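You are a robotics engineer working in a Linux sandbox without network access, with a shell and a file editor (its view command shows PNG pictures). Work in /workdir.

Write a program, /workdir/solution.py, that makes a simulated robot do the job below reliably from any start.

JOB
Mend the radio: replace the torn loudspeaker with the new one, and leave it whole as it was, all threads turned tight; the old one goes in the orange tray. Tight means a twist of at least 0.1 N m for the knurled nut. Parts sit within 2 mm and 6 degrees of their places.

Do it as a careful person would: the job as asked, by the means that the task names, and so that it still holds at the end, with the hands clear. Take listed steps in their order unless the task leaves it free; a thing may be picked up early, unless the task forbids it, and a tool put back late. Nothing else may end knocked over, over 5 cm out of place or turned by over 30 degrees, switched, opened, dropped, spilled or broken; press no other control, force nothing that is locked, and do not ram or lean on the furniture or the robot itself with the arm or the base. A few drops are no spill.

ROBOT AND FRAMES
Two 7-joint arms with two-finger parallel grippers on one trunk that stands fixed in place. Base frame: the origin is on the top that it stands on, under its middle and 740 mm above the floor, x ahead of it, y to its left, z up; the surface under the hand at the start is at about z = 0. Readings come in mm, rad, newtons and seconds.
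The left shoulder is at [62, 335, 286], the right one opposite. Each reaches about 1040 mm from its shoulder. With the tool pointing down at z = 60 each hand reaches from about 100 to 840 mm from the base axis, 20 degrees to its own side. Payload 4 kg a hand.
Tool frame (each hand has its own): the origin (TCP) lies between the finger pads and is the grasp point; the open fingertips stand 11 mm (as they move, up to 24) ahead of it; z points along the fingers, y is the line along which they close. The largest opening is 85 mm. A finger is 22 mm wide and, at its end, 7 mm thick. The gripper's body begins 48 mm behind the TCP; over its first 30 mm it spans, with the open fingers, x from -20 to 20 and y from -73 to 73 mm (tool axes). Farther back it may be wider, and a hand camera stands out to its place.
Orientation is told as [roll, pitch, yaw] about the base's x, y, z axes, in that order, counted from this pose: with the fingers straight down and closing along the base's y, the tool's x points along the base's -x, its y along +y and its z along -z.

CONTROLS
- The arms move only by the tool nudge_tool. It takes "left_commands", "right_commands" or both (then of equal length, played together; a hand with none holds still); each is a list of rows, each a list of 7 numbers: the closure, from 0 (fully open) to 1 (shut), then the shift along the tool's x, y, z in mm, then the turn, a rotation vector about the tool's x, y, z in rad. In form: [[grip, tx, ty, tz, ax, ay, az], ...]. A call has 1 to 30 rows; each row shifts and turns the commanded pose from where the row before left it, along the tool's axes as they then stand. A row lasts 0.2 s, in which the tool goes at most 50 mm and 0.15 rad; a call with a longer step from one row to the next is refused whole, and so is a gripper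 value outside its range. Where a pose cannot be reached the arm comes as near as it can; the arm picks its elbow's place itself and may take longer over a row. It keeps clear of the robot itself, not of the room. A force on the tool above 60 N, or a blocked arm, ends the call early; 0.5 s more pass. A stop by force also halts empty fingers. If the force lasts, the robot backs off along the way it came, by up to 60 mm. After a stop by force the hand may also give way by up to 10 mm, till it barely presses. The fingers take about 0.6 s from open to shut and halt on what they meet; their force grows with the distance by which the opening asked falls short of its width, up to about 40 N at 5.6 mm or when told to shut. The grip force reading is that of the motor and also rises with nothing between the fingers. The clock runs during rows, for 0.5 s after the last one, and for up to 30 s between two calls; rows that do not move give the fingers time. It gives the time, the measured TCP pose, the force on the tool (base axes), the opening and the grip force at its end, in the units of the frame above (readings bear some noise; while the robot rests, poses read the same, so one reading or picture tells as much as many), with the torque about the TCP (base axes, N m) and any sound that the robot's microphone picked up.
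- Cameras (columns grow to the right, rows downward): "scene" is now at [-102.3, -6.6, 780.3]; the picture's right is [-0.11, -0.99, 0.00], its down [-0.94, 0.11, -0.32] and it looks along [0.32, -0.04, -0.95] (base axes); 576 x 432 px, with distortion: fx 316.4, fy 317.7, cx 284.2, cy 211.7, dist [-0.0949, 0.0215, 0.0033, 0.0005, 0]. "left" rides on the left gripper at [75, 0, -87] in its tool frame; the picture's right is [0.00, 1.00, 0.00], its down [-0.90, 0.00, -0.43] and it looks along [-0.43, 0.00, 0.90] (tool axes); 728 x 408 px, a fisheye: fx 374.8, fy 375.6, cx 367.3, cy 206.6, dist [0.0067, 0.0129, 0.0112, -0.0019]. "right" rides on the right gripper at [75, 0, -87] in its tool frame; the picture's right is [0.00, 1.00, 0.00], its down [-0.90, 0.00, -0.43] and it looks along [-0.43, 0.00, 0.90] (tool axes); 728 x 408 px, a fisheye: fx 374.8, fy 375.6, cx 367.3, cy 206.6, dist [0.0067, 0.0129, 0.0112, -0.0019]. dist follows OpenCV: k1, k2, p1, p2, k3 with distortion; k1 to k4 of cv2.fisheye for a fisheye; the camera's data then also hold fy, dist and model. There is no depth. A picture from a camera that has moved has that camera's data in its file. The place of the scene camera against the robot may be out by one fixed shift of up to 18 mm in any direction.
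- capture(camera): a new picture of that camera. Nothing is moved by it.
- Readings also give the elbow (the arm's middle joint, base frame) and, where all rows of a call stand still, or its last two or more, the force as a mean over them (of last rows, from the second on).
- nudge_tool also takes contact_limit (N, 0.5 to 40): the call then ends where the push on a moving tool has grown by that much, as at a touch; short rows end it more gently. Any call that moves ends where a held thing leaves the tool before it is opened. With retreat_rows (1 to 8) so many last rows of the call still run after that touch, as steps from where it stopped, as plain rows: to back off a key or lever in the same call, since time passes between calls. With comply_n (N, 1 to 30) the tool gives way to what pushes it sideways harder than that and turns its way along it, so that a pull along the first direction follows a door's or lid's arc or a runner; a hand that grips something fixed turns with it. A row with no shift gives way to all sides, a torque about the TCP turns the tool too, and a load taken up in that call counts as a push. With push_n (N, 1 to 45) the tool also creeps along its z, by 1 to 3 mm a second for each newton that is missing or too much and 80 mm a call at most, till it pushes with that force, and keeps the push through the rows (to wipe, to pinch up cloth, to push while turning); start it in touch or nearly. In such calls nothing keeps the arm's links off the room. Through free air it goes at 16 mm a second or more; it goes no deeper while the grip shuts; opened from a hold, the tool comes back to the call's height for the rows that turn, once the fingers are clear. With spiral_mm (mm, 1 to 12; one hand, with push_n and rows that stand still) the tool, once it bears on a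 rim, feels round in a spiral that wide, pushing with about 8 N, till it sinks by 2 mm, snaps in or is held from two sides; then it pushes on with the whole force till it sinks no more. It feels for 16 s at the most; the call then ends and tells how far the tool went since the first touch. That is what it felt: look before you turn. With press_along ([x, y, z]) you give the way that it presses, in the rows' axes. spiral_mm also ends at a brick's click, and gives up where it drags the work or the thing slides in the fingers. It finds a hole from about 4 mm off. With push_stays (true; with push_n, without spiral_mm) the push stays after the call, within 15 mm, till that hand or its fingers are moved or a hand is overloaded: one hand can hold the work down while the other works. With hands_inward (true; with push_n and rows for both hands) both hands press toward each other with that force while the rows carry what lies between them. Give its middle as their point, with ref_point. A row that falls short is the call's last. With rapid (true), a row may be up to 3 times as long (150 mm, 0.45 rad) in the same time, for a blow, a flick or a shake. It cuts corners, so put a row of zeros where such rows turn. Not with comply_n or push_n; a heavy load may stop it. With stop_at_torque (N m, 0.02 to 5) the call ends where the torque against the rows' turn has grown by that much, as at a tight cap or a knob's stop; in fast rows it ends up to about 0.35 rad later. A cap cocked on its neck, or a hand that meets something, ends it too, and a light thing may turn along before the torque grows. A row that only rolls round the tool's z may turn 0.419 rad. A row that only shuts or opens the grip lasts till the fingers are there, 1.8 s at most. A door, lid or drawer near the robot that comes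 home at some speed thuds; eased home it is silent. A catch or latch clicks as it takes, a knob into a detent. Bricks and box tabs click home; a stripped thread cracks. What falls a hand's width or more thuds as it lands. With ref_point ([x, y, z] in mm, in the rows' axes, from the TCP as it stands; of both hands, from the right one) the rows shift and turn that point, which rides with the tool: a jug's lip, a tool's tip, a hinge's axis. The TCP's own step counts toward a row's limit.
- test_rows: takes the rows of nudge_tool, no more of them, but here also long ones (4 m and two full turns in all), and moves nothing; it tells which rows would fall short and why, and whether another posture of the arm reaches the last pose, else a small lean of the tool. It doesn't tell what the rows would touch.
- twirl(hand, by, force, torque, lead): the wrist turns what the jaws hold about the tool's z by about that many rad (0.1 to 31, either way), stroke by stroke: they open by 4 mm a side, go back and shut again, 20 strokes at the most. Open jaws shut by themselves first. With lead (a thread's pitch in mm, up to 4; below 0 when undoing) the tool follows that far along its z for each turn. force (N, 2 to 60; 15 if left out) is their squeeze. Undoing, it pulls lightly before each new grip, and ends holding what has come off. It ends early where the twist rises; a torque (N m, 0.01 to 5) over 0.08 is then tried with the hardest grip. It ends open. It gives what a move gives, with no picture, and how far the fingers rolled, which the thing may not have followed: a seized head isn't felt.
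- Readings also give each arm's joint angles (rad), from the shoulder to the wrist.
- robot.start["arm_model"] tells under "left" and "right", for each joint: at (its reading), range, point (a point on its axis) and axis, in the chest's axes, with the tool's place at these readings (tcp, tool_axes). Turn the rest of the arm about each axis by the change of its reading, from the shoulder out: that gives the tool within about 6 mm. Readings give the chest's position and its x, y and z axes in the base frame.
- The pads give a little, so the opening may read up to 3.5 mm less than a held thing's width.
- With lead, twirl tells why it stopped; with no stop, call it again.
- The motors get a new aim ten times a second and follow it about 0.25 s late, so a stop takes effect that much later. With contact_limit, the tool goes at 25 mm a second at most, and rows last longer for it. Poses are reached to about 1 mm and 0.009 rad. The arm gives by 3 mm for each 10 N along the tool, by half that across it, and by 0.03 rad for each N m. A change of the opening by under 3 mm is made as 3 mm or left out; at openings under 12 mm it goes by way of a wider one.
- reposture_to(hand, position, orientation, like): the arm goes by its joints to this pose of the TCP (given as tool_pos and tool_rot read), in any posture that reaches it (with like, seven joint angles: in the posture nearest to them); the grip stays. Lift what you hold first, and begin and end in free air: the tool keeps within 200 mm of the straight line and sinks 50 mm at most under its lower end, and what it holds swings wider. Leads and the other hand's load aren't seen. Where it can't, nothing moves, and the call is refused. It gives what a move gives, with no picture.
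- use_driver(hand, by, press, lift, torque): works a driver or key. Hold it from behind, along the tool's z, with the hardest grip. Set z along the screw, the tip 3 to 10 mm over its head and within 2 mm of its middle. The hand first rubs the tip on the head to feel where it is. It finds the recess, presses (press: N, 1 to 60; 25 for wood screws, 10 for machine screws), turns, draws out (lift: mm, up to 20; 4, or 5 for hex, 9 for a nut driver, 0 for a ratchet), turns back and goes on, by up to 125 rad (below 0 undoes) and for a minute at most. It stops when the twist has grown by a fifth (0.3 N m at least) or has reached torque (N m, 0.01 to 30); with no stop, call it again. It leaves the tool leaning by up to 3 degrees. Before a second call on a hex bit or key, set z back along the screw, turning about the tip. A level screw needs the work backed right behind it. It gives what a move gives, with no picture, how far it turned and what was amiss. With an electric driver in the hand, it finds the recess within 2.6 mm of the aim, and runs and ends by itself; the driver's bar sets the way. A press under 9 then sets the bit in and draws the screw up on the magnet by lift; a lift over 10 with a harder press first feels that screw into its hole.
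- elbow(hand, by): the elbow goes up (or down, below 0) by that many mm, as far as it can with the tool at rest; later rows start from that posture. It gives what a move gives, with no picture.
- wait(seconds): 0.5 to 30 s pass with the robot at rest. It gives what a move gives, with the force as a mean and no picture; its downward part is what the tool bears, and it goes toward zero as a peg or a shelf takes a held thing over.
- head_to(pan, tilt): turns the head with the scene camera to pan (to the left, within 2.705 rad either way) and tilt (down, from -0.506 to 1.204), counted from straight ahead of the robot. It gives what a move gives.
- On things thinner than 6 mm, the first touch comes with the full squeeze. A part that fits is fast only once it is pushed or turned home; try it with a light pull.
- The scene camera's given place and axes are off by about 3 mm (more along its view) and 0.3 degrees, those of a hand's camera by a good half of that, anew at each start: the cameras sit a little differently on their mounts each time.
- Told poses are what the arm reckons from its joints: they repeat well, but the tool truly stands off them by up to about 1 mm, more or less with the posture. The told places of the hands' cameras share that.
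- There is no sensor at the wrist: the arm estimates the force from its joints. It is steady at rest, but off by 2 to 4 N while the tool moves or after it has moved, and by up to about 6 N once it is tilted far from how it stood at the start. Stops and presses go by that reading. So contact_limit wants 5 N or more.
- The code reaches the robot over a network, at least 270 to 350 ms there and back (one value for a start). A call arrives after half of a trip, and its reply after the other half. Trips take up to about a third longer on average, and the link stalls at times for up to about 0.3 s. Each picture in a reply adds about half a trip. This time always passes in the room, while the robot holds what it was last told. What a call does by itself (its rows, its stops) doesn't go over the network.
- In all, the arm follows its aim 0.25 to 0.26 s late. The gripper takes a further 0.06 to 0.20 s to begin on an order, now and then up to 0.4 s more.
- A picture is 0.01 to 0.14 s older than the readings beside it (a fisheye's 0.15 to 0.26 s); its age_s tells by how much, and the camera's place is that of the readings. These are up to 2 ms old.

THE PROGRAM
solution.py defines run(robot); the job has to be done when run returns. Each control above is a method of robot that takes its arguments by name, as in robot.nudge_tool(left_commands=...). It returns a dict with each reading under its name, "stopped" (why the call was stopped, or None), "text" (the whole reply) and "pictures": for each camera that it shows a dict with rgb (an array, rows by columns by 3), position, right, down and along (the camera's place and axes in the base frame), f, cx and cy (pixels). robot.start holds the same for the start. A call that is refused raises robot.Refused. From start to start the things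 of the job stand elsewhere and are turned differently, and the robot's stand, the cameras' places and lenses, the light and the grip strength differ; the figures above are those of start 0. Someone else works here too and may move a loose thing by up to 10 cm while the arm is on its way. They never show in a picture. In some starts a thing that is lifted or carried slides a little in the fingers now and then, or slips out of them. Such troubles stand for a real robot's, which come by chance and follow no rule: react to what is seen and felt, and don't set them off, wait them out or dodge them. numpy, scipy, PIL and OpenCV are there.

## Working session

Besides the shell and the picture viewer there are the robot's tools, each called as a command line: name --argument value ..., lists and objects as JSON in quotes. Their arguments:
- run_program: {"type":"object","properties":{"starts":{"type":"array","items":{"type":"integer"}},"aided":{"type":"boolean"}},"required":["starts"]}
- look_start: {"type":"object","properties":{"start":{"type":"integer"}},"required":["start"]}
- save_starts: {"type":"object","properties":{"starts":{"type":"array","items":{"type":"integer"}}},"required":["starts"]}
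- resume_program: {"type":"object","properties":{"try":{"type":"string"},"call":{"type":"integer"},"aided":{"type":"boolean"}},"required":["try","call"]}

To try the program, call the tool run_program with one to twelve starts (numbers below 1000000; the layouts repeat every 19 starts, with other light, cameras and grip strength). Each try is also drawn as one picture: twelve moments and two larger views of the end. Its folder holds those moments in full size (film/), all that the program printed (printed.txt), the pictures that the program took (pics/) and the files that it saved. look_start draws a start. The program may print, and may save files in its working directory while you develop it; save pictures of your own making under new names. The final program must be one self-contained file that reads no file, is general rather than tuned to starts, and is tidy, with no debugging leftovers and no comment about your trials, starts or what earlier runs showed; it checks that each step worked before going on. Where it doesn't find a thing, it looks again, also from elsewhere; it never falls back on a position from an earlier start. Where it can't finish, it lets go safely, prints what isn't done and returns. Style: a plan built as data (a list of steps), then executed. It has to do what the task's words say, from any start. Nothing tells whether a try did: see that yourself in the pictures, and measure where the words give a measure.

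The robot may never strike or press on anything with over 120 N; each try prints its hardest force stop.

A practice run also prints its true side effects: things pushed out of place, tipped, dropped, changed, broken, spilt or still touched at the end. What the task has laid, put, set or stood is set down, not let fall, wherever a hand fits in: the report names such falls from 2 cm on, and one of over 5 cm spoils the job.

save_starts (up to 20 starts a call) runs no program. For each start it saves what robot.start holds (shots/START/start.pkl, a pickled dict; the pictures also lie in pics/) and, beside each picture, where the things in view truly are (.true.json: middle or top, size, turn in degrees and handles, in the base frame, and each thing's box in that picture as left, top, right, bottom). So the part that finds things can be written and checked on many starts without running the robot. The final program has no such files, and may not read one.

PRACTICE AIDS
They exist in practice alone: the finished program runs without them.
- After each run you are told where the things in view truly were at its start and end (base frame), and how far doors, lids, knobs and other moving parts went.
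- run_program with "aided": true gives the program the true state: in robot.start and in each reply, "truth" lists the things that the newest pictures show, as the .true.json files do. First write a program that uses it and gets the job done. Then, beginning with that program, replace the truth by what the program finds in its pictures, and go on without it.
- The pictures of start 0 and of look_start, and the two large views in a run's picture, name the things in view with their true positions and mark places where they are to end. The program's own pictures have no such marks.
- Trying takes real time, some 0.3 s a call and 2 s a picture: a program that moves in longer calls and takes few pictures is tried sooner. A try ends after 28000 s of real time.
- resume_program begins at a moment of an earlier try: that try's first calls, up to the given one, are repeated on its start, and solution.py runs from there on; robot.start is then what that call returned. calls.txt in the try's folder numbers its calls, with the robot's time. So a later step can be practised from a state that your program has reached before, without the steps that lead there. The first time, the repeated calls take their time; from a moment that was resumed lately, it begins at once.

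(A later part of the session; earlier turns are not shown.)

```bash
cd /workdir; cat src/f_plan.py
```

```text
# ---------------------------------------------------------------- finding ways

REST_JOINTS = np.array([0.0, -0.03, 0.0, 1.53, 0.0, 1.65, 0.55])
REST_OPENING, LOOK_OPENING = 30.0, 70.0
JOINT_ROOM = np.array([0.25, 0.2, 0.25, 0.05, 0.25, 0.15, 0.25])
SPARE = 3.0          # mm that a choice keeps in hand for what a closer look may change
HAND_MARGIN, LINK_MARGIN = 6.0, 10.0
PRESS_RISE, OVER_ALL = 38.0, KNOB_TOP + 7
SWING_HEIGHTS = (240.0, 170.0, 320.0, 400.0)
YAW_STEP = math.pi / 12


@dataclass(frozen=True, eq=False)
class Stance:
    """How an arm stands."""
    arm: Arm
    pose: np.ndarray
    joints: np.ndarray
    body: np.ndarray     # spheres of the hand and of what it holds, in the tool's frame

    def spheres(self, link_margin=0.0):
        links = link_spheres(self.arm.forward(self.joints)[0][None])[0]
        return np.vstack([carried(self.body, self.pose[None])[0], links + (0, 0, 0, link_margin)])


class Space:
    """What an arm has to keep clear of. Slack is the gap to each kind of obstacle less its margin."""

    def __init__(self, world, other, without=(), spare=0.0):
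        self.solids, self.leaflet = world.solids(without), world.places.get(LEAFLET)
        self.other, self.spare = other.spheres(LINK_MARGIN), spare
        self.far_wall = max([470.0] + [place[0] + 200 for place in world.places.values()])

    def slack(self, spheres):
        x, y, _, radius = np.moveaxis(spheres, -1, 0)
        walls = np.min([self.far_wall - x, x + 190, 425 - np.abs(y)], 0) - radius
        leaflet = np.full(len(x), np.inf) if self.leaflet is None else gap_to_leaflet(spheres, self.leaflet)
        return np.c_[gap_to_spheres(spheres, MAST) - 14, gap_to_spheres(spheres, self.other) - HAND_MARGIN,
                     leaflet - 12, walls.min(1)] - self.spare

    def arm_slack(self, frames):
        return self.slack(link_spheres(frames)) - (0, LINK_MARGIN, 0, 0)

    def hand_slack(self, body, poses):
        spheres = carried(body, np.asarray(poses))
        low = gap_to_boxes(spheres, self.solids) - 3, gap_to_boxes(spheres, STAND) - 5
        return np.c_[self.slack(spheres), np.transpose(low) - self.spare]

    def lets_swing(self, start, goal):
        """Whether the arm can go by its joints from one stance to the other."""
        points, _, tcps, axes = zip(*map(start.arm.forward, np.linspace(start.joints, goal.joints, 20)))
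        slack = np.c_[self.hand_slack(start.body, list(map(pose_from, tcps, axes))), self.arm_slack(np.array(points))]
        return bool(np.all(slack >= np.minimum(slack[[0, -1]].min(0) - 8, (30, 30, 30, -5, 30, 30, 20, 20, 30, -5))))


def along(start, corners, step, turn):
    """Poses along the straight legs from the start through the corners, leg by leg."""
    return [between(a, b, step, turn) for a, b in zip([start, *corners], corners)]


def detours(start, goal):
    """Lists of corners that lead from the start to the goal, the quickest first."""
    def over(pose, rise):
        return [backed(pose, min(rise, 60)) + (0, 0, max(rise - 60, 0), 0, 0, 0)] if 0 < rise < 440 - pose[2] else []

    def effort(corners):
        legs = np.abs(np.diff([start, *corners], axis=0))
        return np.sum(np.maximum(np.linalg.norm(legs[:, :3], axis=1), 200 * legs[:, 3:].sum(1)) + 40)

    rises, random = (0, 25, 55, 100, 170, 260), np.random.default_rng(0)
    ways = [over(start, a) + over(goal, b) + [goal] for a in rises for b in rises]
    for _ in range(240):
        middle = (start + goal) / 2
        middle[:2] += random.normal(0, 70, 2)
        middle[2] = np.clip(min(start[2], goal[2]) + random.uniform(-90, 260), min(start[2], goal[2]), 430)
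        turn = [np.r_[middle[:3], end[3:]] for end in (start, goal)]
        ways.append(over(start, random.choice(rises[:4])) + [[middle], turn, turn[:1], turn[1:]][random.integers(4)]
                    + over(goal, random.choice(rises[:4])) + [goal])
    return sorted({np.array(way).tobytes(): way for way in ways}.values(), key=effort)


def route(stance, goal, space, then=(), room=JOINT_ROOM):
    """Corners of a free way to the goal from which the arm can go on as told, and its stance there."""
    arm, start = stance.arm, stance.pose
    ends = space.hand_slack(stance.body, [start, goal])
    if ends[1].min() < -SPARE - 1:
        return None
    hand_need = np.minimum(ends.min(0), (1, 1, 3, 0, 5, 3)) - 1
    arm_need = np.minimum(space.arm_slack(arm.forward(stance.joints)[0][None])[0], 0) - 1
    room = np.minimum(room, arm.room(stance.joints) - 0.02)
    known, tries = {}, 0

    def clear(a, b):
        key = a.tobytes() + b.tobytes()
        if key not in known:
            known[key] = all(np.all(space.hand_slack(stance.body, between(a, b, step, step / 120)) >= hand_need)
                             for step in (50, 10))
        return known[key]

    for corners in detours(start, goal):
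        if all(clear(a, b) for a, b in zip([start, *corners], corners)):
            legs = along(start, [*corners, *then], 40, 0.2)
            followed = arm.follow(stance.joints, np.vstack(legs), room)
            if followed and np.all(space.arm_slack(followed[1]) >= arm_need):
                arrival = sum(len(leg) for leg in legs[:len(corners)]) - 1
                return corners, replace(stance, pose=goal, joints=followed[0][arrival])
            tries += 1
            if tries > 25:
                break
    return None


def way_to_swing(stance, rest, space):
    """Corners of a way up to where the arm can go on by its joints to its rest."""
    inward = rest.pose - (30, 40 * SIDE[stance.arm.hand], 0, 0, 0, 0) - stance.pose
    for turned, z, share in itertools.product((0.0, 0.5, 1.0), SWING_HEIGHTS, (0.0, 0.25, 0.6, 1.0)):
        x, y, _, yaw = (stance.pose + inward * (share, share, 0, turned, 0, 0))[:4]
        way = route(stance, pose_of((x, y), max(stance.pose[2] + 5, z), yaw), space, (), 0.6 * JOINT_ROOM)
        if way and space.lets_swing(way[1], rest):
            return way[0]
    return None


@dataclass(frozen=True, eq=False)
class Site:
    """How a hand comes down on a thing's place."""
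    hand: str
    hold: Hold
    low: np.ndarray
    high: np.ndarray     # where the empty hand comes and goes
    lifted: np.ndarray   # where the loaded hand comes and goes
    cost: float


@dataclass(frozen=True, eq=False)
class Station:
    """How one hand works at a shaft, between two yaws, while the other holds the radio down."""
    hand: str
    yaws: tuple
    press: np.ndarray


def hover_rise(world, place, rough=False):
    return OVER_ALL - place[2] if rough or world.bearer(place) is RADIO else 40.0


def tightness(slack):
    return 1.5 * max(0.0, 12.0 - slack)


class Planner:
    """Chooses hands, grips and places, with the idle arm at its rest."""

    def __init__(self, arms):
        self.arms, self.rests, self.postures = arms, {}, {}
        for hand, arm in arms.items():
            pose = pose_of((360, 320 * SIDE[hand]), 420, 2.62 * SIDE[hand])
            joints = arm.follow(REST_JOINTS, [pose] * 3, 0.0)[0][-1]
            self.rests[hand] = Stance(arm, pose, joints, hand_spheres(REST_OPENING))

    def space(self, world, hand, without=(), spare=SPARE):
        return Space(world, self.rests[OTHER[hand]], without, spare)

    def posture(self, hand, pose, body, space):
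        """The stance in which the arm would come to the pose from its rest, if it can stand so."""
        arm, rest, key = self.arms[hand], self.rests[hand], (hand, *np.round(pose / (3, 3, 3, 0.03, 0.03, 0.03)))
        if key not in self.postures:
            way = np.vstack(along(rest.pose, [at_height(pose, max(pose[2], 260)), pose], 80, 0.4))
            self.postures[key] = arm.follow(rest.joints, way, -np.inf)
        if self.postures[key]:
            joints, frames = self.postures[key]
            if np.all(arm.room(joints[-1]) > 1.3 * JOINT_ROOM) and space.arm_slack(frames[-1:]).min() > 0:
                return Stance(arm, pose, joints[-1], body)
        return None

    def sites(self, world, hand, hold, place, yaws, room=0.0, spare=SPARE, taking=False):
        """The ways to hold the thing at the place with one of these yaws and that much room round it."""
        bearer, rough = world.bearer(place), taking and hold.thing.askew
        seated = bearer is RADIO and not hold.thing.askew and math.dist(place[:2], world.seat(hold.thing)[:2]) < 8
        if not len(yaws) or (hold.tilt and seated):
            return []
        space = self.space(world, hand, (hold.thing, bearer), -1.0 if rough else spare)
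        if rough:
            space.solids = world.relief(hold.thing)
            space.leaflet = space.leaflet + (*(8 * heading(space.leaflet[3] + math.pi / 2)), 0, 0)
        elif bearer is RADIO and not seated:
            space.solids += world.shafts()
        body, rise = hold.empty() if taking else hold.body(), hover_rise(world, place, rough)
        lows = np.array([hold.pose(place, yaw) for yaw in yaws])
        lift = 4.0 if hold.thing is RADIO else rise
        slacks = np.min([space.hand_slack(body if up <= lift else hold.empty(), backed(lows, up)).min(1)
                         for up in {0, lift, rise / 2, rise}], 0)
        if room:
            slacks[world.room(carried(hold.spheres(), lows), hold.thing) < room] = -1
        sites = []
        for low, slack in zip(lows, slacks):
            stance = slack >= 0 and self.posture(hand, low, body, space)
            if stance:
                strain = 40 * np.maximum(0, 3 * JOINT_ROOM - stance.arm.room(stance.joints)).sum()
                sites.append(Site(hand, hold, low, backed(low, rise), backed(low, lift), tightness(slack) + strain))
        return sites

    def yaws(self, world, hand, thing, place, turn=None):
        """The yaws with which the thing can be held at the place, given its turn in the hand."""
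        if turn is not None and thing.keyed:
            return self.arms[hand].yaws(place, place[3] + turn, 2 * math.pi)
        across = thing.period or thing is GRILLE or (thing in SPEAKERS and world.bearer(place) is RADIO)
        return self.arms[hand].yaws(place, place[3], math.pi if across else YAW_STEP)

    def spots(self, world, hand, hold, near):
        """Sites for setting the held thing aside on the table, spot by spot, the best first."""
        grid = np.array([(x, y, 8.0, hold.thing.width / 2) for x in np.arange(*world.span, 15.0)
                         for y in np.arange(-300.0, 301, 15)])[:, None]
        gaps = np.minimum(gap_to_boxes(grid, world.solids([hold.thing]) + STAND),
                          gap_to_leaflet(grid, world.places[LEAFLET]))
        x, y = grid[:, 0, 0], grid[:, 0, 1]
        shoulder = self.arms[hand].shoulder
        behind = in_frame_of(world.places[LEAFLET], grid[:, 0])[:, 1]
        drawbacks = [5 * (36 - gaps), 190 - np.hypot(x, y), np.abs(y) - 220, 2 * (behind + 30)]
        if hold.thing.askew:
            drawbacks += [3 * (44 - gaps), 2 * (130 - x), 5 * (80 - np.minimum(x - world.span[0], world.span[1] - x))]
        costs = np.hypot(x - near[0], y - near[1]) / 2 + np.maximum(0, drawbacks).sum(0)
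        usable = (gaps > 18) & (np.hypot(x - shoulder[0], y - shoulder[1]) > 235)
        for i in sorted(np.flatnonzero(usable), key=lambda i: costs[i]):
            place = np.array([x[i], y[i], 0.0, 0.0])
            yaws = self.arms[hand].yaws(place, 0.0, YAW_STEP * (1 if hold.thing.period else 2))
            sites = [site for site in self.sites(world, hand, hold, place, yaws, 18.0) if site.cost < tightness(3)]
            if sites:
                yield [replace(site, cost=site.cost + CHANCE.uniform(0, 25) * hold.thing.askew) for site in sites]

    def drops(self, world, hand, hold, place, spare=SPARE):
        yaws = self.yaws(world, hand, hold.thing, place, hold.turn)
        return self.sites(world, hand, hold, place, yaws, spare=spare)

    def picks(self, world, hand, hold):
        place = world.place(hold.thing)
        yaws = self.yaws(world, hand, hold.thing, place, hold.turn if hold.thing.askew else None)
        sites = self.sites(world, hand, hold, place, yaws, taking=True)
        return [replace(site, hold=replace(hold, turn=site.low[3] - place[3])) for site in sites]

    def delivery(self, world, stance, sites, spare=SPARE):
        """The best of the sites to which the loaded hand can go from the stance."""
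        space, room = self.space(world, stance.arm.hand, spare=spare), JOINT_ROOM * (1 if spare else 0.6)
        sites = sorted(sites, key=lambda site: site.cost + 3 * abs(site.low[3] - stance.pose[3]))
        return next((site for site in sites[:6] if route(stance, site.lifted, space, [site.low], room)), None)

    def carry(self, world, holds, targets, hands=HANDS):
        """Sites for taking a thing and for leaving it; targets(hand, hold) gives the choice of the latter."""
        for hold in holds:
            options = []
            for hand in hands:
                drops, own = None, []
                for pick in self.picks(world, hand, hold):
                    if drops is None or hold.thing.keyed:
                        drops = targets(hand, pick.hold)
                    if drops:
                        ways = [drop.cost + 3 * abs(drop.low[3] - pick.low[3])
                                + math.dist(drop.low[:2], pick.low[:2]) / 20 for drop in drops]
                        own.append((pick.cost + min(ways), pick, drops))
                options += sorted(own, key=first)[:5]
            for _, pick, drops in sorted(options, key=first):
                empty = replace(self.rests[pick.hand], body=hold.empty())
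                way = route(empty, pick.high, self.space(world, pick.hand), [pick.low])
                if way:
                    joints = way[1].arm.follow(way[1].joints, [pick.lifted] * 2, -np.inf)[0][-1]
                    loaded = Stance(way[1].arm, pick.lifted, joints, hold.body())
                    drop = self.delivery(world.lifting(hold.thing), loaded, drops)
                    if drop:
                        return pick, drop
        return None

    def carry_to(self, world, holds, place, hands=HANDS):
        lifted = world.lifting(holds[0].thing)
        return self.carry(world, holds, lambda hand, hold: self.drops(lifted, hand, hold, place), hands)

    def carry_aside(self, world, holds):
        thing = holds[0].thing
        near = world.places[thing] if thing in world.places else world.seat(thing)
        near = near[:2] + CHANCE.normal(0, 90, 2) * thing.askew
        lifted = world.lifting(thing)

        def sites(hand, hold):
            spots = self.spots(lifted, hand, hold.righted(), near)
            return sum(itertools.islice(spots, 0, 25 if hold.swing else 1, 8), [])

        return self.carry(world, holds, sites)

    def relay(self, world, holds, place):
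        """A carry to a spot on the table from which another grip takes the thing on to the place."""
        def spots(hand, hold):
            return next((sites for sites in itertools.islice(self.spots(world, hand, hold, place), 10)
                         if self.carry_to(world.setting(hold.thing, hold.place(sites[0].low)), holds, place)), [])
        return self.carry(world, holds, spots)

    def escapes(self, world, plate, slope):
        """Shifts that take the plate down its slope to where it can lie flat in the open, the best first."""
        hold, place, options = Hold.meant(plate.kind), world.places[plate] * (1, 1, 0, 1), []
        for way in map(heading, np.arange(24) * YAW_STEP):
            shifts = np.arange(0.0, 76, 15)[:, None] * way
            poses = np.array([hold.pose(place + (*shift, 0, 0), place[3]) for shift in shifts])
            rooms = world.room(carried(hold.spheres(), poses), plate)
            if slope @ way > 0.5 * math.hypot(*slope) - 0.05:
                options += [(i - min(rooms[i], 24) - 10 * slope @ way, shifts[i]) for i in range(2, len(shifts))
                            if rooms[i] > 0 and rooms[:i].min() > min(rooms[0], 0) - 2]
        return [shift for _, shift in sorted(options, key=first)]

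    def drag(self, world, plate):
        """A hand, and two poses between which its shut fingers pull the plate by its hole into the open."""
        place, body = world.places[plate], hand_spheres(0.0)
        slope = turn_z(place[3])[:2] @ plate.frame[:, 2]
        spaces = {hand: self.space(world, hand, spare=-2.5) for hand in HANDS}
        for space in spaces.values():
            space.solids = world.relief(plate)
        for out, shift in itertools.product((5, 9, 13), self.escapes(world, plate, slope)[:20]):
            hole = place[:2] + slope * (plate.kind.waist + out)
            angle, options = math.atan2(shift[1], shift[0]), []
            for hand, space in spaces.items():
                for yaw in self.arms[hand].yaws(hole, place[3], 2 * YAW_STEP):
                    start, end = (pose_of(xy, tip_depth(0.0), yaw) for xy in (hole, hole + shift + 10 * heading(angle)))
                    poses = along(raised(start, OVER_ALL), [start, end, raised(end, OVER_ALL)], 15, 1)
                    slack = space.hand_slack(body, np.vstack(poses)).min()
                    if slack >= 0 and self.posture(hand, start, body, space):
                        options.append((tightness(slack) + 12 * abs(heading(yaw) @ slope), hand, start, end))
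            for _, hand, start, end in sorted(options, key=first)[:4]:
                shut = replace(self.rests[hand], body=body)
                if route(shut, raised(start, OVER_ALL), self.space(world, hand), [start, end]):
                    return hand, start, end
        return None

    def lookouts(self, world, hand, xy, z, spare=SPARE):
        """Poses over that point that the open hand can take, by rising yaw."""
        space, body = self.space(world, hand, spare=spare), hand_spheres(LOOK_OPENING)
        poses = [pose_of(xy, z, yaw) for yaw in self.arms[hand].yaws(xy, 0.0, 2 * YAW_STEP)]
        slacks = space.hand_slack(body, poses).min(1)
        return [pose for pose, slack in zip(poses, slacks) if slack >= 0 and self.posture(hand, pose, body, space)]

    def viewpoints(self, world, xy, handy=None):
        """Hands and poses for looking at that point from a safe height, each unlike those before it."""
        options = []
        for hand, dx, dy in itertools.product(HANDS, (-60, 0, 60), (-60, 0, 60)):
            for pose in self.lookouts(world, hand, xy + (dx, dy), 165.0, 15.0):
                aim, eye = pose[:2] + 35 * heading(pose[3]), [*(pose[:2] - 75 * heading(pose[3])), pose[2] + 87]
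                blocked = gap_to_boxes(rod(eye, (*xy, 20), 25)[None], STAND)[0] < 0
                turn = abs(pose[3] - self.rests[hand].pose[3])
                options.append((math.dist(aim, xy) + 100 * blocked + 5 * turn - 40 * (hand == handy), hand, pose))
        chosen, best = [], min(options, key=first, default=None)
        for _, hand, pose in sorted(options, key=lambda option: option[0] + 120 * (option[1] != best[1])):
            if all(abs(wrap(pose[3] - other[3])) > 1.2 or math.dist(pose[:2], other[:2]) > 100 for _, other in chosen):
                chosen.append((hand, pose))
        return chosen[:5]

    def presses(self, world, hand, end):
        """Poses in which the shut fingers can hold the radio down beyond its middle, with their costs."""
        radio, body = world.places[RADIO], hand_spheres(0.0)
        away = radio[3] + (math.pi if end > 0 else 0)
        poses, costs = [], []
        for out, aside in ((34, 0), (42, 0), (34, 13), (34, -13), (44, 13), (44, -13)):
            tip = [*(radio[:2] + out * heading(away) + aside * heading(away + math.pi / 2)), PANEL_TOP]
            for lean, swing, yaw in itertools.product((0.1, 0.22, 0.34, 0.46, 0.58), (-0.7, 0.0, 0.7),
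                                                      self.arms[hand].yaws(tip, away, 2 * YAW_STEP)):
                poses.append(pose_of(tip, PANEL_TOP, yaw, lean * heading(away + swing)))
                costs.append(25 * lean + abs(aside) / 4 + 3 * abs(swing))
        poses = np.array(poses)
        poses[:, :3] -= axes_of(poses)[:, :, 2] * tip_depth(0.0)
        spheres = carried(body, poses)
        poses[:, 2] += PANEL_TOP - (spheres[..., 2] - spheres[..., 3]).min(1)
        space = self.space(world, hand, [RADIO])
        space.solids += solids_of(RADIO, radio)[1:]
        slacks = space.hand_slack(body, poses).min(1)
        return poses[slacks >= 0], [cost + tightness(slack) / 2 for cost, slack in zip(costs, slacks) if slack >= 0]

    def stations(self, world, end):
        """Stations for that shaft, the best first."""
        hold, seat, options = Hold.meant(NUTS[end]), world.seat(NUTS[end]), []
        for hand in (hand for hand in HANDS if SIDE[hand] * (seat[1] - world.places[RADIO][1]) > -15):
            sites = self.sites(world, hand, hold, seat, self.arms[hand].yaws(seat, seat[3], YAW_STEP))
            presses, costs = self.presses(world, OTHER[hand], end) if len(sites) > 6 else ((), ())
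            if not len(presses):
                continue
            holders = carried(hand_spheres(0.0), presses)
            gaps = np.array([gap_to_spheres(holders, carried(hold.body(), site.low[None])[0]) for site in sites])
            for steps in (12, 9, 6):
                for i in range(len(sites) - steps):
                    window = sites[i:i + steps + 1]
                    if window[-1].low[3] - window[0].low[3] < (steps + 0.5) * YAW_STEP:
                        own = max(site.cost for site in window) / 2 + (12 - steps)
                        slacks = gaps[i:i + steps + 1].min(0) - HAND_MARGIN - SPARE
                        options += [(own + costs[k] + tightness(slacks[k]) / 2, window, presses[k])
                                    for k in np.flatnonzero(slacks >= 0)]
        routed = 0
        for _, window, press in sorted(options, key=first):
            hand = window[0].hand
            holder = self.posture(OTHER[hand], press, hand_spheres(0.0), self.space(world, OTHER[hand], [RADIO]))
            if not holder:
                continue
            beside = Space(world, holder, [RADIO], SPARE)
            if all(self.posture(hand, site.low, hold.body(), beside) for site in window[::3]):
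                station = Station(hand, (window[0].low[3], window[-1].low[3]), press)
                if self.can_man(world, station, window[0], window[-1].low):
                    yield station
                routed += 1
                if routed > 12:
                    return

    def can_man(self, world, station, site, last):
        """Whether both hands can come to the station from their rests."""
        worker = replace(self.rests[station.hand], body=hand_spheres(36.0))
        way = route(worker, site.high, self.space(world, station.hand), [site.low, last])
        holder = replace(self.rests[OTHER[station.hand]], body=hand_spheres(0.0))
        return bool(way and route(holder, backed(station.press, PRESS_RISE), Space(world, way[1], spare=SPARE),
                                  [station.press]))

    def layout(self, world):
        """The world with spots booked for the large parts, if all can be done with the radio where it is."""
        if not any(self.drops(world, hand, Hold.meant(PANEL, turn=turn), world.seat(PANEL))
                   for hand in HANDS for turn in (0, math.pi)):
            return None
        stations = {}
        for end in SHAFTS:
            stations[end] = next(self.stations(world, end), None)
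            if not stations[end]:
                return None
        for part in (part for part in (PANEL, RING) if part in world.fitted):
            carry = self.carry_aside(world, holds_for(part))
            if not carry:
                return None
            world = world.booking(part, carry[1].hold.place(carry[1].low))
        crowded = world
        for part in (part for part in (*KNOBS.values(), *NUTS.values()) if part in world.fitted):
            sites = next(self.spots(crowded, stations[part.end].hand, Hold.meant(part), world.seat(part)), None)
            if not sites:
                return None
            crowded = crowded.booking(part, sites[0].hold.place(sites[0].low))
        return world

    def benches(self, world):
        """Free places for the radio, its own first and then those that lie best between the two arms."""
        home = world.places[RADIO]
        yield home
        places = np.array([(x, y, 0, home[3] + wrap(yaw - home[3], math.pi)) for x in np.arange(150.0, 300, 8)
                           for y in np.arange(-96.0, 97, 12) for yaw in math.pi / 2 + np.arange(-4, 5) * 0.2])
        hold = Hold.meant(RADIO)
        spheres = carried(hold.spheres(), np.array([hold.pose(place, place[3]) for place in places]))
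        gaps = np.minimum(gap_to_boxes(spheres, world.solids([RADIO])),
                          np.min([gap_to_leaflet(spheres, world.places[LEAFLET]) - 12,
                                  world.span[1] + 26 - (spheres[..., 0] + spheres[..., 3]).max(1)], 0))
        costs = (np.hypot(places[:, 0] - 215, places[:, 1]) + 60 * np.abs(wrap(places[:, 3] - math.pi / 2, math.pi))
                 + 3 * np.maximum(0, 22 - gaps))
        yield from places[[i for i in np.argsort(costs) if gaps[i] > 8][:150]]

    def bench(self, world):
        """Where to work on the radio."""
        return next((place for place in self.benches(world) if self.layout(world.setting(RADIO, place))
                     and (place is world.places[RADIO] or self.carry_to(world, holds_for(RADIO), place))), None)
```

```bash
cd /workdir; sed -n 278,462p src/h_job.py
```

```text
            self.stow(drop.hand, drop.low)
        raise Trouble(f"no grip takes the {thing.name} to its place")

    def bring(self, hand, sites):
        """Carry the held thing to the best of these sites."""
        site = self.planner.delivery(self.world, self.rig.stance(hand), sites, spare=0.0)
        if not site and self.rig.lift_elbow(hand):
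            site = self.planner.delivery(self.world, self.rig.stance(hand), sites, spare=0.0)
        if site:
            self.travel(hand, site.lifted, then=[site.low])
        return site

    def bring_over(self, hand, place):
        hold = self.rig.holds[hand]
        site = self.bring(hand, self.planner.drops(self.world, hand, hold, place, spare=0.0))
        if not site:
            raise Trouble(f"the {hand} hand cannot bring the {hold.thing.name} to its place")
        return site

    def lower(self, hand, place):
        """Lower the held thing to the place, pressing it flat if it is a plate; tells whether it touched down."""
        rig, hold = self.rig, self.rig.holds[hand]
        touch = rig.descend(hand, hold.pose(place, rig.pose(hand)[3]), 14.0 if hold.thing.askew else 8.0)
        if touch is not None and hold.thing.askew and not hold.thing.form:
            rig.push(hand, 8.0, 10)
        return touch is not None

    def is_down(self, hand, place, footing=FOOTING):
        hold = self.rig.holds[hand]
        return hold.place(self.rig.pose(hand))[2] - place[2] < (2 * FOOTING if hold.thing.askew else footing)

    def leave(self, hand, place):
        """Let go of the thing, which stands at the height of that place, and rise."""
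        rig, hold = self.rig, self.rig.holds[hand]
        stood = hold.place(rig.pose(hand))
        stood[2] = place[2]
        rig.let_go(hand)
        self.world = self.world.setting(hold.thing, stood)
        if hold.thing.askew:
            self.lost.add(hold.thing.kind)
        rig.rise(hand, rig.pose(hand)[2] + hover_rise(self.world, place))

    def set_down(self, hand, place):
        if not self.lower(hand, place) or not self.is_down(hand, place, 12.0):
            raise Trouble(f"the {self.rig.holds[hand].thing.name} finds no footing")
        self.leave(hand, place)

    def stow(self, hand, near):
        """Set the held thing aside on the table, at a spot that is seen and felt to be free."""
        rig, hold, tried = self.rig, self.rig.holds[hand], []
        for _ in range(5):
            spots = itertools.islice(self.planner.spots(self.world, hand, hold, near), 40)
            site = next(filter(None, (self.bring(hand, sites) for sites in spots
                                      if all(math.dist(sites[0].low[:2], xy) > 40 for xy in tried))), None)
            if not site:
                break
            if self.take_stock(rig.view(hand), site):
                continue
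            spot = hold.place(site.low)
            if not (self.lower(hand, spot) and self.is_down(hand, spot)) and tried:
                rig.push(hand, 14.0, 8)
            if self.is_down(hand, spot):
                return self.leave(hand, spot)
            rig.rise(hand, max(site.lifted[2], rig.pose(hand)[2] + 4))
            tried.append(site.low[:2])
        raise Trouble(f"there is no room for the {hold.thing.name}")

    def put_aside(self, thing):
        drop = self.fetch(thing, lambda: self.planner.carry_aside(self.world, holds_for(thing)))
        self.stow(drop.hand, drop.low)

    def pull_clear(self, plate, hand, start, end):
        """Draw a plate off what it leans on, or out of a corner, with the shut fingers in its hole."""
        rig = self.rig
        self.lost.add(plate.kind)
        self.alone(hand, raised(start, OVER_ALL), 0.0, [start, end])
        rig.descend(hand, start, 3.0)
        eased = raised(rig.pose(hand), 1.5)
        legs = along(rig.pose(hand), [eased, at_height(end, min(eased[2], end[2] + 3))], 4.5, 0.05)
        rig.play(hand, np.vstack(legs), contact_limit=10.0)
        self.world = self.world.setting(plate, self.world.places[plate] + (rig.pose(hand) - start)[:4] * (1, 1, 0, 0))
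        rig.rise(hand, end[2] + OVER_ALL)

    def back_out(self, hand):
        """Lift the hand straight out from among the things."""
        rig = self.rig
        if not rig.holds[hand] and rig.openings[hand] == 0 and rig.width(hand) > 4:
            rig.let_go(hand)
        stance = rig.stance(hand)
        poses = np.array([backed(stance.pose, up) for up in np.arange(0, 200, 5.0)])
        spheres = carried(stance.body, poses)
        lowest = (spheres[..., 2] - spheres[..., 3]).min(1)
        free = (gap_to_boxes(spheres, self.world.solids()) > 6) & (lowest > 30)
        if not free[0] and not (rig.holds[hand] and rig.holds[hand].thing is RADIO):
            rig.rise(hand, poses[free.argmax() if free.any() else -1, 2])


# ---------------------------------------------------------------- the steps of the job

NUT_OPENING = 28.0
NUT_TURNS = (THREAD_TOP - PANEL_TOP) / THREAD_PITCH
LOOSE_THINGS = (TRAY, RADIO, NEW_SPEAKER)


def roll(grip, angle):
    """Rows that turn the tool about its own axis; a positive angle tightens."""
    count = math.ceil(abs(angle) / 0.41)
    return [[grip, 0, 0, 0, 0, 0, angle / count]] * count


class Mender(Worker):
    """Each step may be begun again after a mishap, and goes on from what is already done."""

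    def __init__(self, robot):
        super().__init__(robot)
        self.home = None    # where the radio stood, if it has been moved
        self.bench = None   # where it is worked on
        self.turns = dict.fromkeys(NUTS.values(), 0.0)   # by how many turns each nut has been undone

    def clear_arms(self):
        for hand in HANDS:
            if self.rig.pose(hand)[2] < 370:
                self.rig.rise(hand, 380.0)
        for hand in sorted(HANDS, key=lambda hand: -SIDE[hand] * self.rig.pose(hand)[1]):
            self.retire(hand)

    def find_things(self):
        """Survey the table, and correct the scene camera's place by a closer look at the radio."""
        self.survey(LOOSE_THINGS)
        rough = self.world.places[RADIO]
        if not self.see_again(RADIO) or apart(RADIO, rough, self.world.places[RADIO]) > 30:
            raise Trouble("the radio is not where the survey showed it")
        radio = self.world.places[RADIO]
        shift = (radio - rough) * (1, 1, 0, 0)
        self.rig.shifts["scene"] += shift[:3]
        places = {thing: place + shift for thing, place in self.world.places.items()}
        self.world = replace(self.world, places={**places, RADIO: radio}, span=tuple(self.world.span + shift[0]))

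    def move_radio(self, place):
        hand = self.fetch(RADIO, lambda: self.planner.carry_to(self.world, holds_for(RADIO), place)).hand
        if self.home is None:
            self.home = self.rig.holds[hand].place(self.rig.pose(hand)) * (1, 1, 0, 1)
        self.bring_over(hand, place)
        self.set_down(hand, place)
        self.look(hand, RADIO)

    def make_room(self):
        """Have the radio where both hands can work on it, and book spots for its large parts."""
        self.world = self.world.unbooked()
        bench = self.planner.bench(self.world)
        if bench is None:
            raise Trouble("there is no place where both hands can work on the radio")
        if bench is not self.world.places[RADIO]:
            self.move_radio(bench)
        planned = self.planner.layout(self.world.setting(RADIO, bench))
        self.bench = self.world.places[RADIO]
        self.world = (planned or self.world).setting(RADIO, self.bench)

    def calibrate(self, hand):
        """Find how the hand's camera is off its given place, from how the radio seems to move as the hand turns."""
        points = [self.world.seat(part) for part in (PANEL, *NUTS.values())]
        poses = max((self.planner.lookouts(self.world, hand, point, 108.0) for point in points),
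                    key=lambda poses: min(len(poses), 7))
        if len(poses) < 4:
            raise Trouble(f"the {hand} hand cannot turn over the radio")
        spread = min((len(poses) - 1) // 2, 3)
        outline, shots = self.world.outline(RADIO), []
        self.rig.shifts[hand] = np.zeros(3)
        poses = poses[(len(poses) - 1) // 2 - spread::spread][:3]
        for pose in sorted(poses, key=lambda pose: -SIDE[hand] * pose[3]):
            self.alone(hand, pose, LOOK_OPENING)
            view = self.rig.view(hand)
            if self.see(view, RADIO) is None:
                raise Trouble("the radio is not to be seen where it was")
            sighting = view.fit(outline, self.world.places[RADIO], give=7.0)
            shots.append((view, axes_of(self.rig.pose(hand)), sighting.place))
        z = np.mean([place[2] for _, _, place in shots])
        seen = np.array([view.fit(outline, (*place[:2], z, place[3])).place for view, _, place in shots])
        effect = np.vstack([np.c_[np.eye(2), -axes[:2, :2]] for _, axes, _ in shots])
        solution = np.linalg.lstsq(effect, seen[:, :2].ravel(), rcond=None)[0]
        if np.abs(effect @ solution - seen[:, :2].ravel()).max() > 1.5:
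            raise Trouble("the views of the radio do not agree")
        self.rig.shifts[hand] = np.array([*solution[2:], z])
        self.world = self.world.setting(RADIO, (*solution[:2], 0.0, seen[:, 3].mean()))
```

```bash
cd /workdir; cat src/e_world.py; sed -n 1,92p src/b_body.py
```

```text
# ---------------------------------------------------------------- where the things are

FINGER_WIDTH = 22.0
CHANCE = np.random.default_rng(0)   # varies the choices that may have to be made again


def solids_of(thing, place):
    solids = [box(place, place[3], thing.length, thing.width, place[2], place[2] + thing.height, thing.corner)]
    if thing is RADIO:
        solids += [drum(place[:2] + heading(place[3]) * end * SHAFT, 12, 0, KNOB_TOP) for end in SHAFTS]
    return solids


def spheres_of(thing):
    """Spheres round the thing's sides, in its own frame."""
    radius = min(thing.height / 2, thing.width / 2.9)
    a, b = thing.length / 2 - radius, thing.width / 2 - radius
    ring = [(a, b, radius), (-a, b, radius), (-a, -b, radius), (a, -b, radius)]
    centres = np.vstack([rod(ring[i - 1], ring[i], 1.6 * radius)[1:, :3] for i in range(4)])
    knobs = [(end * SHAFT, 0, KNOB_TOP - 6, 6) for end in SHAFTS if thing is RADIO]
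    return np.vstack([np.c_[centres, np.full(len(centres), radius)], *knobs])


def in_frame_of(place, points):
    return (np.asarray(points)[..., :3] - place[:3]) @ turn_z(place[3])


def gap_to_leaflet(spheres, place):
    """The leaflet is a wedge: its place is the middle of its foot, and it leans back toward its own y."""
    along, back, up = np.moveaxis(in_frame_of(place, spheres), -1, 0)
    ahead = (up * LEAFLET_LEAN - back * LEAFLET.height) / math.hypot(LEAFLET_LEAN, LEAFLET.height)
    across = np.max([ahead, -back, back - LEAFLET.width, up - LEAFLET.height], 0)
    beside = np.abs(along) - LEAFLET.length / 2
    gap = np.hypot(np.maximum(across, 0), np.maximum(beside, 0)) + np.minimum(np.maximum(across, beside), 0)
    return (gap - spheres[..., 3]).min(1)


def apart(thing, a, b):
    """How far the thing's farthest point is from one of two places to the other."""
    return math.dist(a[:2], b[:2]) + (abs(wrap(a[3] - b[3])) * thing.length / 2 if thing.period else 0)


@dataclass(frozen=True)
class World:
    """What is known of the things."""
    places: dict         # of those that stand loose, and spots booked for those that are fitted
    fitted: frozenset    # the parts that sit in the radio
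    span: tuple = ()     # from which x to which the table reaches

    def seat(self, part):
        radio = self.places[RADIO]
        return np.array([*(radio[:2] + heading(radio[3]) * part.end * SHAFT), part.seat, radio[3]])

    def landing(self, part):
        """Where the part comes to rest when it is put in; a nut gets as far as its thread."""
        seat = self.seat(part)
        return np.r_[seat[:2], THREAD_TOP, seat[3]] if part in NUTS.values() else seat

    def place(self, thing):
        return self.seat(thing) if thing in self.fitted else self.places[thing]

    def shape(self, part):
        """The part as it lies."""
        return next((thing for thing in self.places if thing.kind is part), part)

    def lifting(self, thing):
        places = {other: place for other, place in self.places.items() if other.kind is not thing.kind}
        return replace(self, places=places, fitted=self.fitted - {thing.kind})

    def setting(self, thing, place):
        return self.lifting(thing).booking(thing, np.array(place, float))

    def finding(self, part, attitude, last_yaw):
        """The world with the part as it is seen to lie: in one of its ways to rest, or propped up askew."""
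        way = attitude.frame[:, 2 if part.form else 0]
        xy, yaw = attitude.waist[:2], math.atan2(way[1], way[0])
        yaw = last_yaw + wrap(yaw - last_yaw, part.period or 2 * math.pi)
        shape = min(rests_of(part), key=lambda shape: abs(shape.tip - tip_of(attitude.frame)))
        landing = self.landing(part)
        floor = landing[2] if shape is part and math.dist(xy, landing[:2]) < 4 else self.floor(xy)
        error = max(abs(shape.tip - tip_of(attitude.frame)) * part.length / 2,
                    abs(attitude.waist[2] - shape.waist - floor))
        prop = gap_to_boxes(np.array([[[*attitude.waist, part.length / 2]]]), self.lifting(part).solids() + STAND)
        if error > 4 and prop[0] < 4:
            shape = tilted(part, turn_z(-yaw) @ attitude.frame)
            floor = max(attitude.waist[2] - shape.waist, 0.0)
        return self.setting(shape, (*xy, floor, yaw if shape.period else last_yaw))

    def booking(self, part, place):
        return replace(self, places={**self.places, part: place})

    def unbooked(self):
        return replace(self, places={thing: place for thing, place in self.places.items() if thing not in self.fitted})

    def fitting(self, part):
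        return replace(self.lifting(part), fitted=self.fitted | {part})

    def bearer(self, place):
        """The radio or the tray, if the place is in or on it."""
        for thing in (RADIO, TRAY):
            if thing in self.places and place[2] > 1:
                along, across, _ = np.abs(in_frame_of(self.places[thing], place))
                if along < thing.length / 2 and across < thing.width / 2:
                    return thing
        return None

    def floor(self, xy):
        """The height of what a thing would stand on at that point."""
        radio = PANEL_TOP if PANEL in self.fitted else CASE_TOP
        return {RADIO: radio, TRAY: TRAY_FLOOR, None: 0.0}[self.bearer(np.r_[xy[:2], TRAY_FLOOR])]

    def shafts(self):
        return [drum(self.seat(nut), 12 if nut in self.fitted else 4.5, 0, KNOB_TOP) for nut in NUTS.values()]

    def discarded(self):
        place = self.unbooked().places.get(self.shape(OLD_SPEAKER))
        return place is not None and bool(np.all(np.abs(in_frame_of(self.places[TRAY], place)) < (43, 33, 10)))

    def strays(self):
        """The parts that lie tipped over, or loose on the radio or in the tray, the uppermost first."""
        strays = [thing for thing, place in self.unbooked().places.items() if (thing.askew or self.bearer(place))
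                  and not (thing.kind is OLD_SPEAKER and self.discarded())]
        return sorted(strays, key=lambda thing: -self.places[thing][2] - thing.waist)

    def solids(self, without=()):
        if LEAFLET not in self.places:
            return [box((0, 0), 0, 2000, 2000, 0, LEAFLET.height + 20)]
        return [solid for thing, place in self.places.items() if thing not in (LEAFLET, *without)
                for solid in solids_of(thing, place)]

    def room(self, spheres, thing):
        """How far each row of spheres is from the table's ends, and from all that stands on it but the thing."""
        x, radius = spheres[..., 0], spheres[..., 3]
        return np.min([gap_to_boxes(spheres, self.solids([thing]) + STAND),
                       gap_to_leaflet(spheres, self.places[LEAFLET]),
                       (x - radius).min(1) - self.span[0], self.span[1] - (x + radius).max(1)], 0)

    def relief(self, thing):
        """What stands round the thing, in detail and a little lower, for fingers that feel their way down."""
        radio, tray = self.places[RADIO], self.places[TRAY]
        solids = [box(radio, radio[3], RADIO.length, RADIO.width, 0, self.floor(radio), RADIO.corner), *self.shafts(),
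                  *self.solids((thing, RADIO, TRAY))]
        for turn, out, length in ((0, TRAY.length / 2, TRAY.width), (math.pi / 2, TRAY.width / 2, TRAY.length)):
            solids += [box(tray[:2] + side * (out - 1.5) * heading(tray[3] + turn), tray[3] + turn, 3, length, 0,
                           TRAY.height) for side in (-1, 1)]
        return [(x, y, z - 6, *rest) for x, y, z, *rest in solids]

    def lookalikes(self, part):
        """Corners of the other turned parts, which might be taken for this one."""
        others = [*self.unbooked().places, *(other for other in self.fitted if other.length == part.length)]
        return [corners(solids_of(other, self.place(other))[0]) for other in others
                if other.form and other.kind is not part]

    def hulls(self, without=()):
        """Corners of the loose things, which may hide others."""
        hulls = [corners(solid) for thing, place in self.unbooked().places.items()
                 if thing not in (LEAFLET, *without) for solid in solids_of(thing, place)]
        if LEAFLET in self.places and LEAFLET not in without:
            hulls.append(placed(LEAFLET.outline, self.places[LEAFLET])[:, :3][::4])
        return hulls

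    def outline(self, thing):
        """The edges that the thing shows; those of the radio depend on what sits in it."""
        if thing is not RADIO:
            return np.vstack([TRAY.outline, TRAY_RIM]) if thing is TRAY else thing.outline
        if PANEL not in self.fitted:
            return RADIO.outline if self.fitted & set(SPEAKERS) else np.vstack([RADIO.outline, SOCKET])
        tops = [KNOBS[end] if KNOBS[end] in self.fitted else nut for end, nut in NUTS.items() if nut in self.fitted]
        return np.vstack([placed(part.outline, (part.end * SHAFT, 0, part.seat, 0)) for part in (PANEL, *tops)])


@dataclass(frozen=True, eq=False)
class Hold:
    """How a thing sits in a hand that is tilted about the line along which its fingers close."""
    thing: Thing
    offset: np.ndarray   # of the thing's place from the TCP, in axes that turn with the tool's yaw
    turn: float = 0.0    # the tool's yaw less the thing's
    tilt: float = 0.0
    swing: float = 0.0   # by how much the tilt is changed once the thing is lifted, to right it

    @staticmethod
    def meant(thing, tilt=0.0, shift=0.0, turn=0.0):
        """The hold with that tilt, and with the thing's middle that far along the pads."""
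        depth = tip_depth(thing.width)
        bite = max(thing.bite, min(thing.bite, 2.0) + FINGER_WIDTH / 2 * abs(math.sin(tilt)))
        shift += math.copysign(6.0, tilt) * (bite > thing.bite)
        offset = np.array([shift - depth * math.sin(tilt), 0, -bite - depth * math.cos(tilt)])
        return Hold(thing, offset, turn, tilt)

    @staticmethod
    def by_waist(thing, tilt, turn, shift, past, swing):
        """The hold on a thing that lies askew, with the fingertips that far past its waist."""
        depth = tip_depth(thing.width) - past
        offset = np.array([shift - depth * math.sin(tilt), 0, -depth * math.cos(tilt) - thing.waist])
        return Hold(thing, offset, turn, tilt, swing)

    def righted(self):
        """The hold as it is after its swing."""
        if not self.swing:
            return self
        after = tilted(self.thing.kind, leant(math.degrees(self.thing.tip - abs(self.swing))))
        offset = Rotation.from_rotvec([0, self.swing, 0]).apply(self.offset + (0, 0, self.thing.waist))
        return Hold(after, offset - (0, 0, after.waist), self.turn, self.tilt + self.swing)

    def seen(self, place, pose):
        """The hold as it is when the thing stands at that place with the tool at that pose."""
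        return replace(self, offset=in_frame_of(pose, place), turn=pose[3] - place[3])

    def place(self, pose):
        return np.array([*(pose[:3] + turn_z(pose[3]) @ self.offset), pose[3] - self.turn])

    def pose(self, place, yaw):
        x, y, z = place[:3] - turn_z(yaw) @ self.offset
        return pose_of((x, y), z, yaw, self.tilt * heading(yaw))

    def spheres(self):
        """The thing's spheres in the tool's frame."""
        spheres = spheres_of(self.thing)
        centres = spheres[:, :3] @ turn_z(-self.turn if self.thing.period else 0).T + self.offset
        return np.c_[centres @ axes_of(pose_of((0, 0), 0, 0, (self.tilt, 0))), spheres[:, 3]]

    def empty(self):
        return hand_spheres(self.thing.width + self.thing.gape)

    def body(self):
        return np.vstack([self.empty(), self.spheres()])


def rough_holds(thing):
    """The ways to hold a thing that lies askew, the best first, and in a slightly other order each time.

    Those are best that swing a turned part so far that it falls toward upright when it is let go."""
    swing = 1.25 if thing.tip > 2.6 else 0.87 if thing.tip > 1.2 else 0.6
    swing *= bool(thing.form and thing.tip > 0.6 and thing.kind is not OLD_SPEAKER)
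    step = math.pi / (6 if thing.form else 1 if thing.kind is PANEL else 4)
    turns = [(turn, 0.0) for turn in np.arange(0, max(thing.period, 0.1), step)
             if thing.form or abs(math.cos(turn)) > 0.5]
    turns += [(0.0, -swing), (math.pi, swing)] * bool(swing)
    shifts = (0, 25, -25, 50, -50, 75, -75) if thing.kind is PANEL else (0, 6, -6)
    lower_edge = 0.0 if thing.form else thing.width / 2 * abs(thing.frame[2, 1])
    pasts = [lower_edge + 7, lower_edge + 3] + [thing.waist - thing.height + 7] * (thing.tip > 2.5)
    lopsided, options = math.sin(thing.tip) if thing.form else 2.0, []
    for tilt, (turn, by), shift, past in itertools.product((0.0, 0.25, -0.25, 0.5, -0.5), turns, shifts, pasts):
        deepest = (thing.waist - 0.3 - FINGER_WIDTH / 2 * abs(math.sin(tilt))) / math.cos(tilt)
        if deepest > min(past, 0) and -0.8 < tilt + by < 1.05:
            doubt = (abs(tilt) + 2 * abs(tilt + by) + abs(math.sin(turn)) * lopsided - 10 * abs(by)
                     + abs(shift / max(shifts)) / 2 - past / 6 + CHANCE.uniform(0, 0.5))
            options.append((doubt, Hold.by_waist(thing, tilt, turn, shift, min(past, deepest), by)))
    return [hold for _, hold in sorted(options, key=first)]


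def holds_for(thing):
    """The ways to hold the thing, the plainest first."""
    if thing.askew:
        return rough_holds(thing)
    tilts = np.arange(-3, 4) * 0.15 if thing in (RADIO, PANEL) else np.arange(-5, 6) * 0.15
    shifts = (0, 20, -20, 40, -40, 60, -60, 75, -75) if thing in (RADIO, PANEL) else (0,)
    styles = sorted(itertools.product(tilts, shifts), key=lambda style: 100 * abs(style[0]) + abs(style[1]))
    return [Hold.meant(thing, *style) for style in styles]


# ---------------------------------------------------------------- clearances
# The robot is a cloud of spheres [x, y, z, radius]; what stands in the room is boxes and drums.

def mirrored(rows):
    return rows + [(x, -y, z, r) for x, y, z, r in rows]


def finger_spheres(width):
    y, tip = width / 2, tip_depth(width)
    rows = [(x, y + 3.8, tip - up, 4.2) for x in (-7.2, 0.0, 7.2) for up in (4.2, 11.0)]
    rows += [(x, y + 6.0, tip - up, 7.5) for x in (-5.0, 5.0) for up in (20.0, 31.0)]
    rows += [(x, y + out, tip - up, 12.0) for x in (-7.0, 7.0) for out, up in ((12.0, 46.0), (22.0, 56.0))]
    return np.array(mirrored(rows))


def palm_spheres(width):
    knuckle = 45.0 + width / 8
    rows = mirrored([(0, knuckle, -58, 20), (0, knuckle, -78, 20), (0, 24, -66, 22), (0, 20, -92, 26),
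                     (54, 29, -156, 24), (20, 20, -158, 26)])
    rows += [(0, 0, -66, 22), (0, 0, -112, 39), (0, 0, -140, 41), (-36, 0, -92, 21),
             (78, 0, -98, 23), (54, 0, -110, 13), (58, 0, -158, 24)]
    rows += [(0, 0, -z, 42) for z in (175, 205, 235, 265, 295)]
    return np.array(rows, float)


def hand_spheres(width):
    return np.vstack([finger_spheres(width), palm_spheres(width)])


def link_spheres(frames):
    """Spheres along the upper arm and the forearm, for joint points of shape (n, 7, 3)."""
    parts = []
    for a, b, count, radius in ((1, 3, 11, 52.0), (3, 5, 9, 48.0)):
        share = np.linspace(0, 1, count)[None, :, None]
        centres = frames[:, a, None] * (1 - share) + frames[:, b, None] * share
        parts.append(np.concatenate([centres, np.full((len(frames), count, 1), radius)], 2))
    return np.concatenate(parts, 1)


def carried(spheres, poses):
    """Spheres given in the tool's frame, in the base frame at each of the poses."""
    centres = np.einsum("nij,kj->nki", axes_of(poses), spheres[:, :3]) + poses[:, None, :3]
    return np.concatenate([centres, np.broadcast_to(spheres[:, 3:], centres.shape[:2] + (1,))], 2)


def rod(a, b, radius):
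    count = math.ceil(math.dist(a, b) / (0.7 * radius)) + 1
    return np.c_[np.linspace(a, b, count), np.full(count, radius)]


def box(xy, yaw, length, width, bottom, top, rounding=0.0):
    """An upright box with rounded upright edges; a drum is a box that is all rounding."""
    return (xy[0], xy[1], (bottom + top) / 2, math.cos(yaw), math.sin(yaw),
            length / 2 - rounding, width / 2 - rounding, (top - bottom) / 2, rounding)


def drum(xy, radius, bottom, top):
    return box(xy, 0.0, 2 * radius, 2 * radius, bottom, top, radius)


def corners(solid):
    x, y, z, cos, sin, *half, rounding = solid
    signs = np.array(list(itertools.product((-1, 1), repeat=3)))
    return (x, y, z) + signs * np.add(half, (rounding, rounding, 0)) @ turn_z(math.atan2(sin, cos)).T


def gap_to_boxes(spheres, boxes):
    """The least gap of each row of spheres (n, k, 4) to the boxes."""
    if not len(boxes) or not spheres.shape[1]:
        return np.full(len(spheres), np.inf)
    b = np.asarray(boxes, np.float32)
    s = spheres.astype(np.float32)[..., None]
    dx, dy = s[:, :, 0] - b[:, 0], s[:, :, 1] - b[:, 1]
    u = np.abs(dx * b[:, 3] + dy * b[:, 4]) - b[:, 5]
    v = np.abs(dy * b[:, 3] - dx * b[:, 4]) - b[:, 6]
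    side = np.hypot(np.maximum(u, 0), np.maximum(v, 0)) + np.minimum(np.maximum(u, v), 0) - b[:, 8]
    up = np.abs(s[:, :, 2] - b[:, 2]) - b[:, 7]
    gap = np.hypot(np.maximum(side, 0), np.maximum(up, 0)) + np.minimum(np.maximum(side, up), 0)
    return (gap - s[:, :, 3]).min((1, 2))


def gap_to_spheres(spheres, others):
    a, b = spheres.astype(np.float32), others.astype(np.float32)
    square = (a[..., :3] ** 2).sum(-1)[..., None] + (b[:, :3] ** 2).sum(-1) - 2 * a[..., :3] @ b[:, :3].T
    return (np.sqrt(np.maximum(square, 0)) - a[..., 3:] - b[:, 3]).min((1, 2))


MAST = np.vstack([rod((0, 0, 110), (-150, 0, 760), 22), [(-130, 0, 800, 75)]])
STAND = [drum((0, 0), 52, 0, 62), box((0, 0), 0, 176, 60, 66, 112, 8), box((-45, 0), 0, 90, 60, 66, 150, 8),
         *[drum((60, 330 * side), radius, z, 286) for side in SIDE.values() for radius, z in ((48, 0), (58, 85))]]
```

```bash
cd /workdir; cat runs/042_start115/printed.txt; sed -n 275,325p runs/042_start115/calls.txt | cut -c1-420; cat runs/042_start117/printed.txt
```

```text
While trying to set the tuning nut on its shaft: the tuning nut slipped out of the fingers.
While trying to set the tuning nut on its shaft: the tuning nut does not go into its seat.
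While trying to set the tuning nut on its shaft: the tuning nut slipped out of the fingers.
While trying to set the tuning nut on its shaft: the tuning nut is not to be seen where it was.
While trying to set the tuning nut on its shaft: the tuning nut is not to be seen where it was.
While trying to set the tuning nut on its shaft: the tuning nut is not to be seen where it was.
While trying to set the tuning nut on its shaft: the tuning nut is not to be seen where it was.
Not done: set the tuning nut on its shaft; turn the tuning nut tight; press on the volume knob; press on the tuning knob; put the radio back in its place; take the hands clear.
275 927.4 s nudge_tool
276 928.8 s nudge_tool
277 931.0 s nudge_tool
278 933.0 s nudge_tool
279 936.6 s reposture_to
280 941.2 s nudge_tool
281 941.6 s capture
282 945.0 s nudge_tool
283 945.3 s capture
284 949.5 s nudge_tool
285 949.8 s capture
286 974.5 s nudge_tool
287 974.8 s capture
288 978.2 s nudge_tool
289 978.5 s capture
290 981.9 s nudge_tool
291 982.2 s capture
292 986.0 s nudge_tool
293 986.3 s capture
294 992.4 s nudge_tool
295 993.6 s nudge_tool
296 996.4 s nudge_tool
297 999.5 s nudge_tool
298 999.8 s capture
299 1001.1 s nudge_tool
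300 1002.9 s nudge_tool
301 1004.5 s nudge_tool
302 1005.5 s nudge_tool
303 1006.6 s nudge_tool
304 1006.9 s capture
305 1008.2 s nudge_tool
306 1010.4 s nudge_tool
307 1011.4 s nudge_tool
308 1012.5 s nudge_tool
309 1012.8 s capture
310 1014.1 s nudge_tool
311 1015.9 s nudge_tool
312 1019.0 s nudge_tool
313 1020.7 s nudge_tool
314 1021.9 s nudge_tool
315 1024.2 s nudge_tool
316 1026.2 s nudge_tool
317 1031.1 s reposture_to
318 1034.5 s nudge_tool
319 1034.8 s capture
320 1038.2 s nudge_tool
321 1038.5 s capture
322 1042.0 s nudge_tool
323 1042.2 s capture
324 1065.2 s nudge_tool
325 1065.5 s capture
While trying to put the radio back in its place: no hand can carry the radio from where it is.
While trying to put the radio back in its place: no hand can carry the radio from where it is.
While trying to put the radio back in its place: no hand can carry the radio from where it is.
While trying to put the radio back in its place: no hand can carry the radio from where it is.
While trying to put the radio back in its place: no hand can carry the radio from where it is.
While trying to put the radio back in its place: no hand can carry the radio from where it is.
While trying to put the radio back in its place: no hand can carry the radio from where it is.
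Not done: put the radio back in its place; take the hands clear.
```

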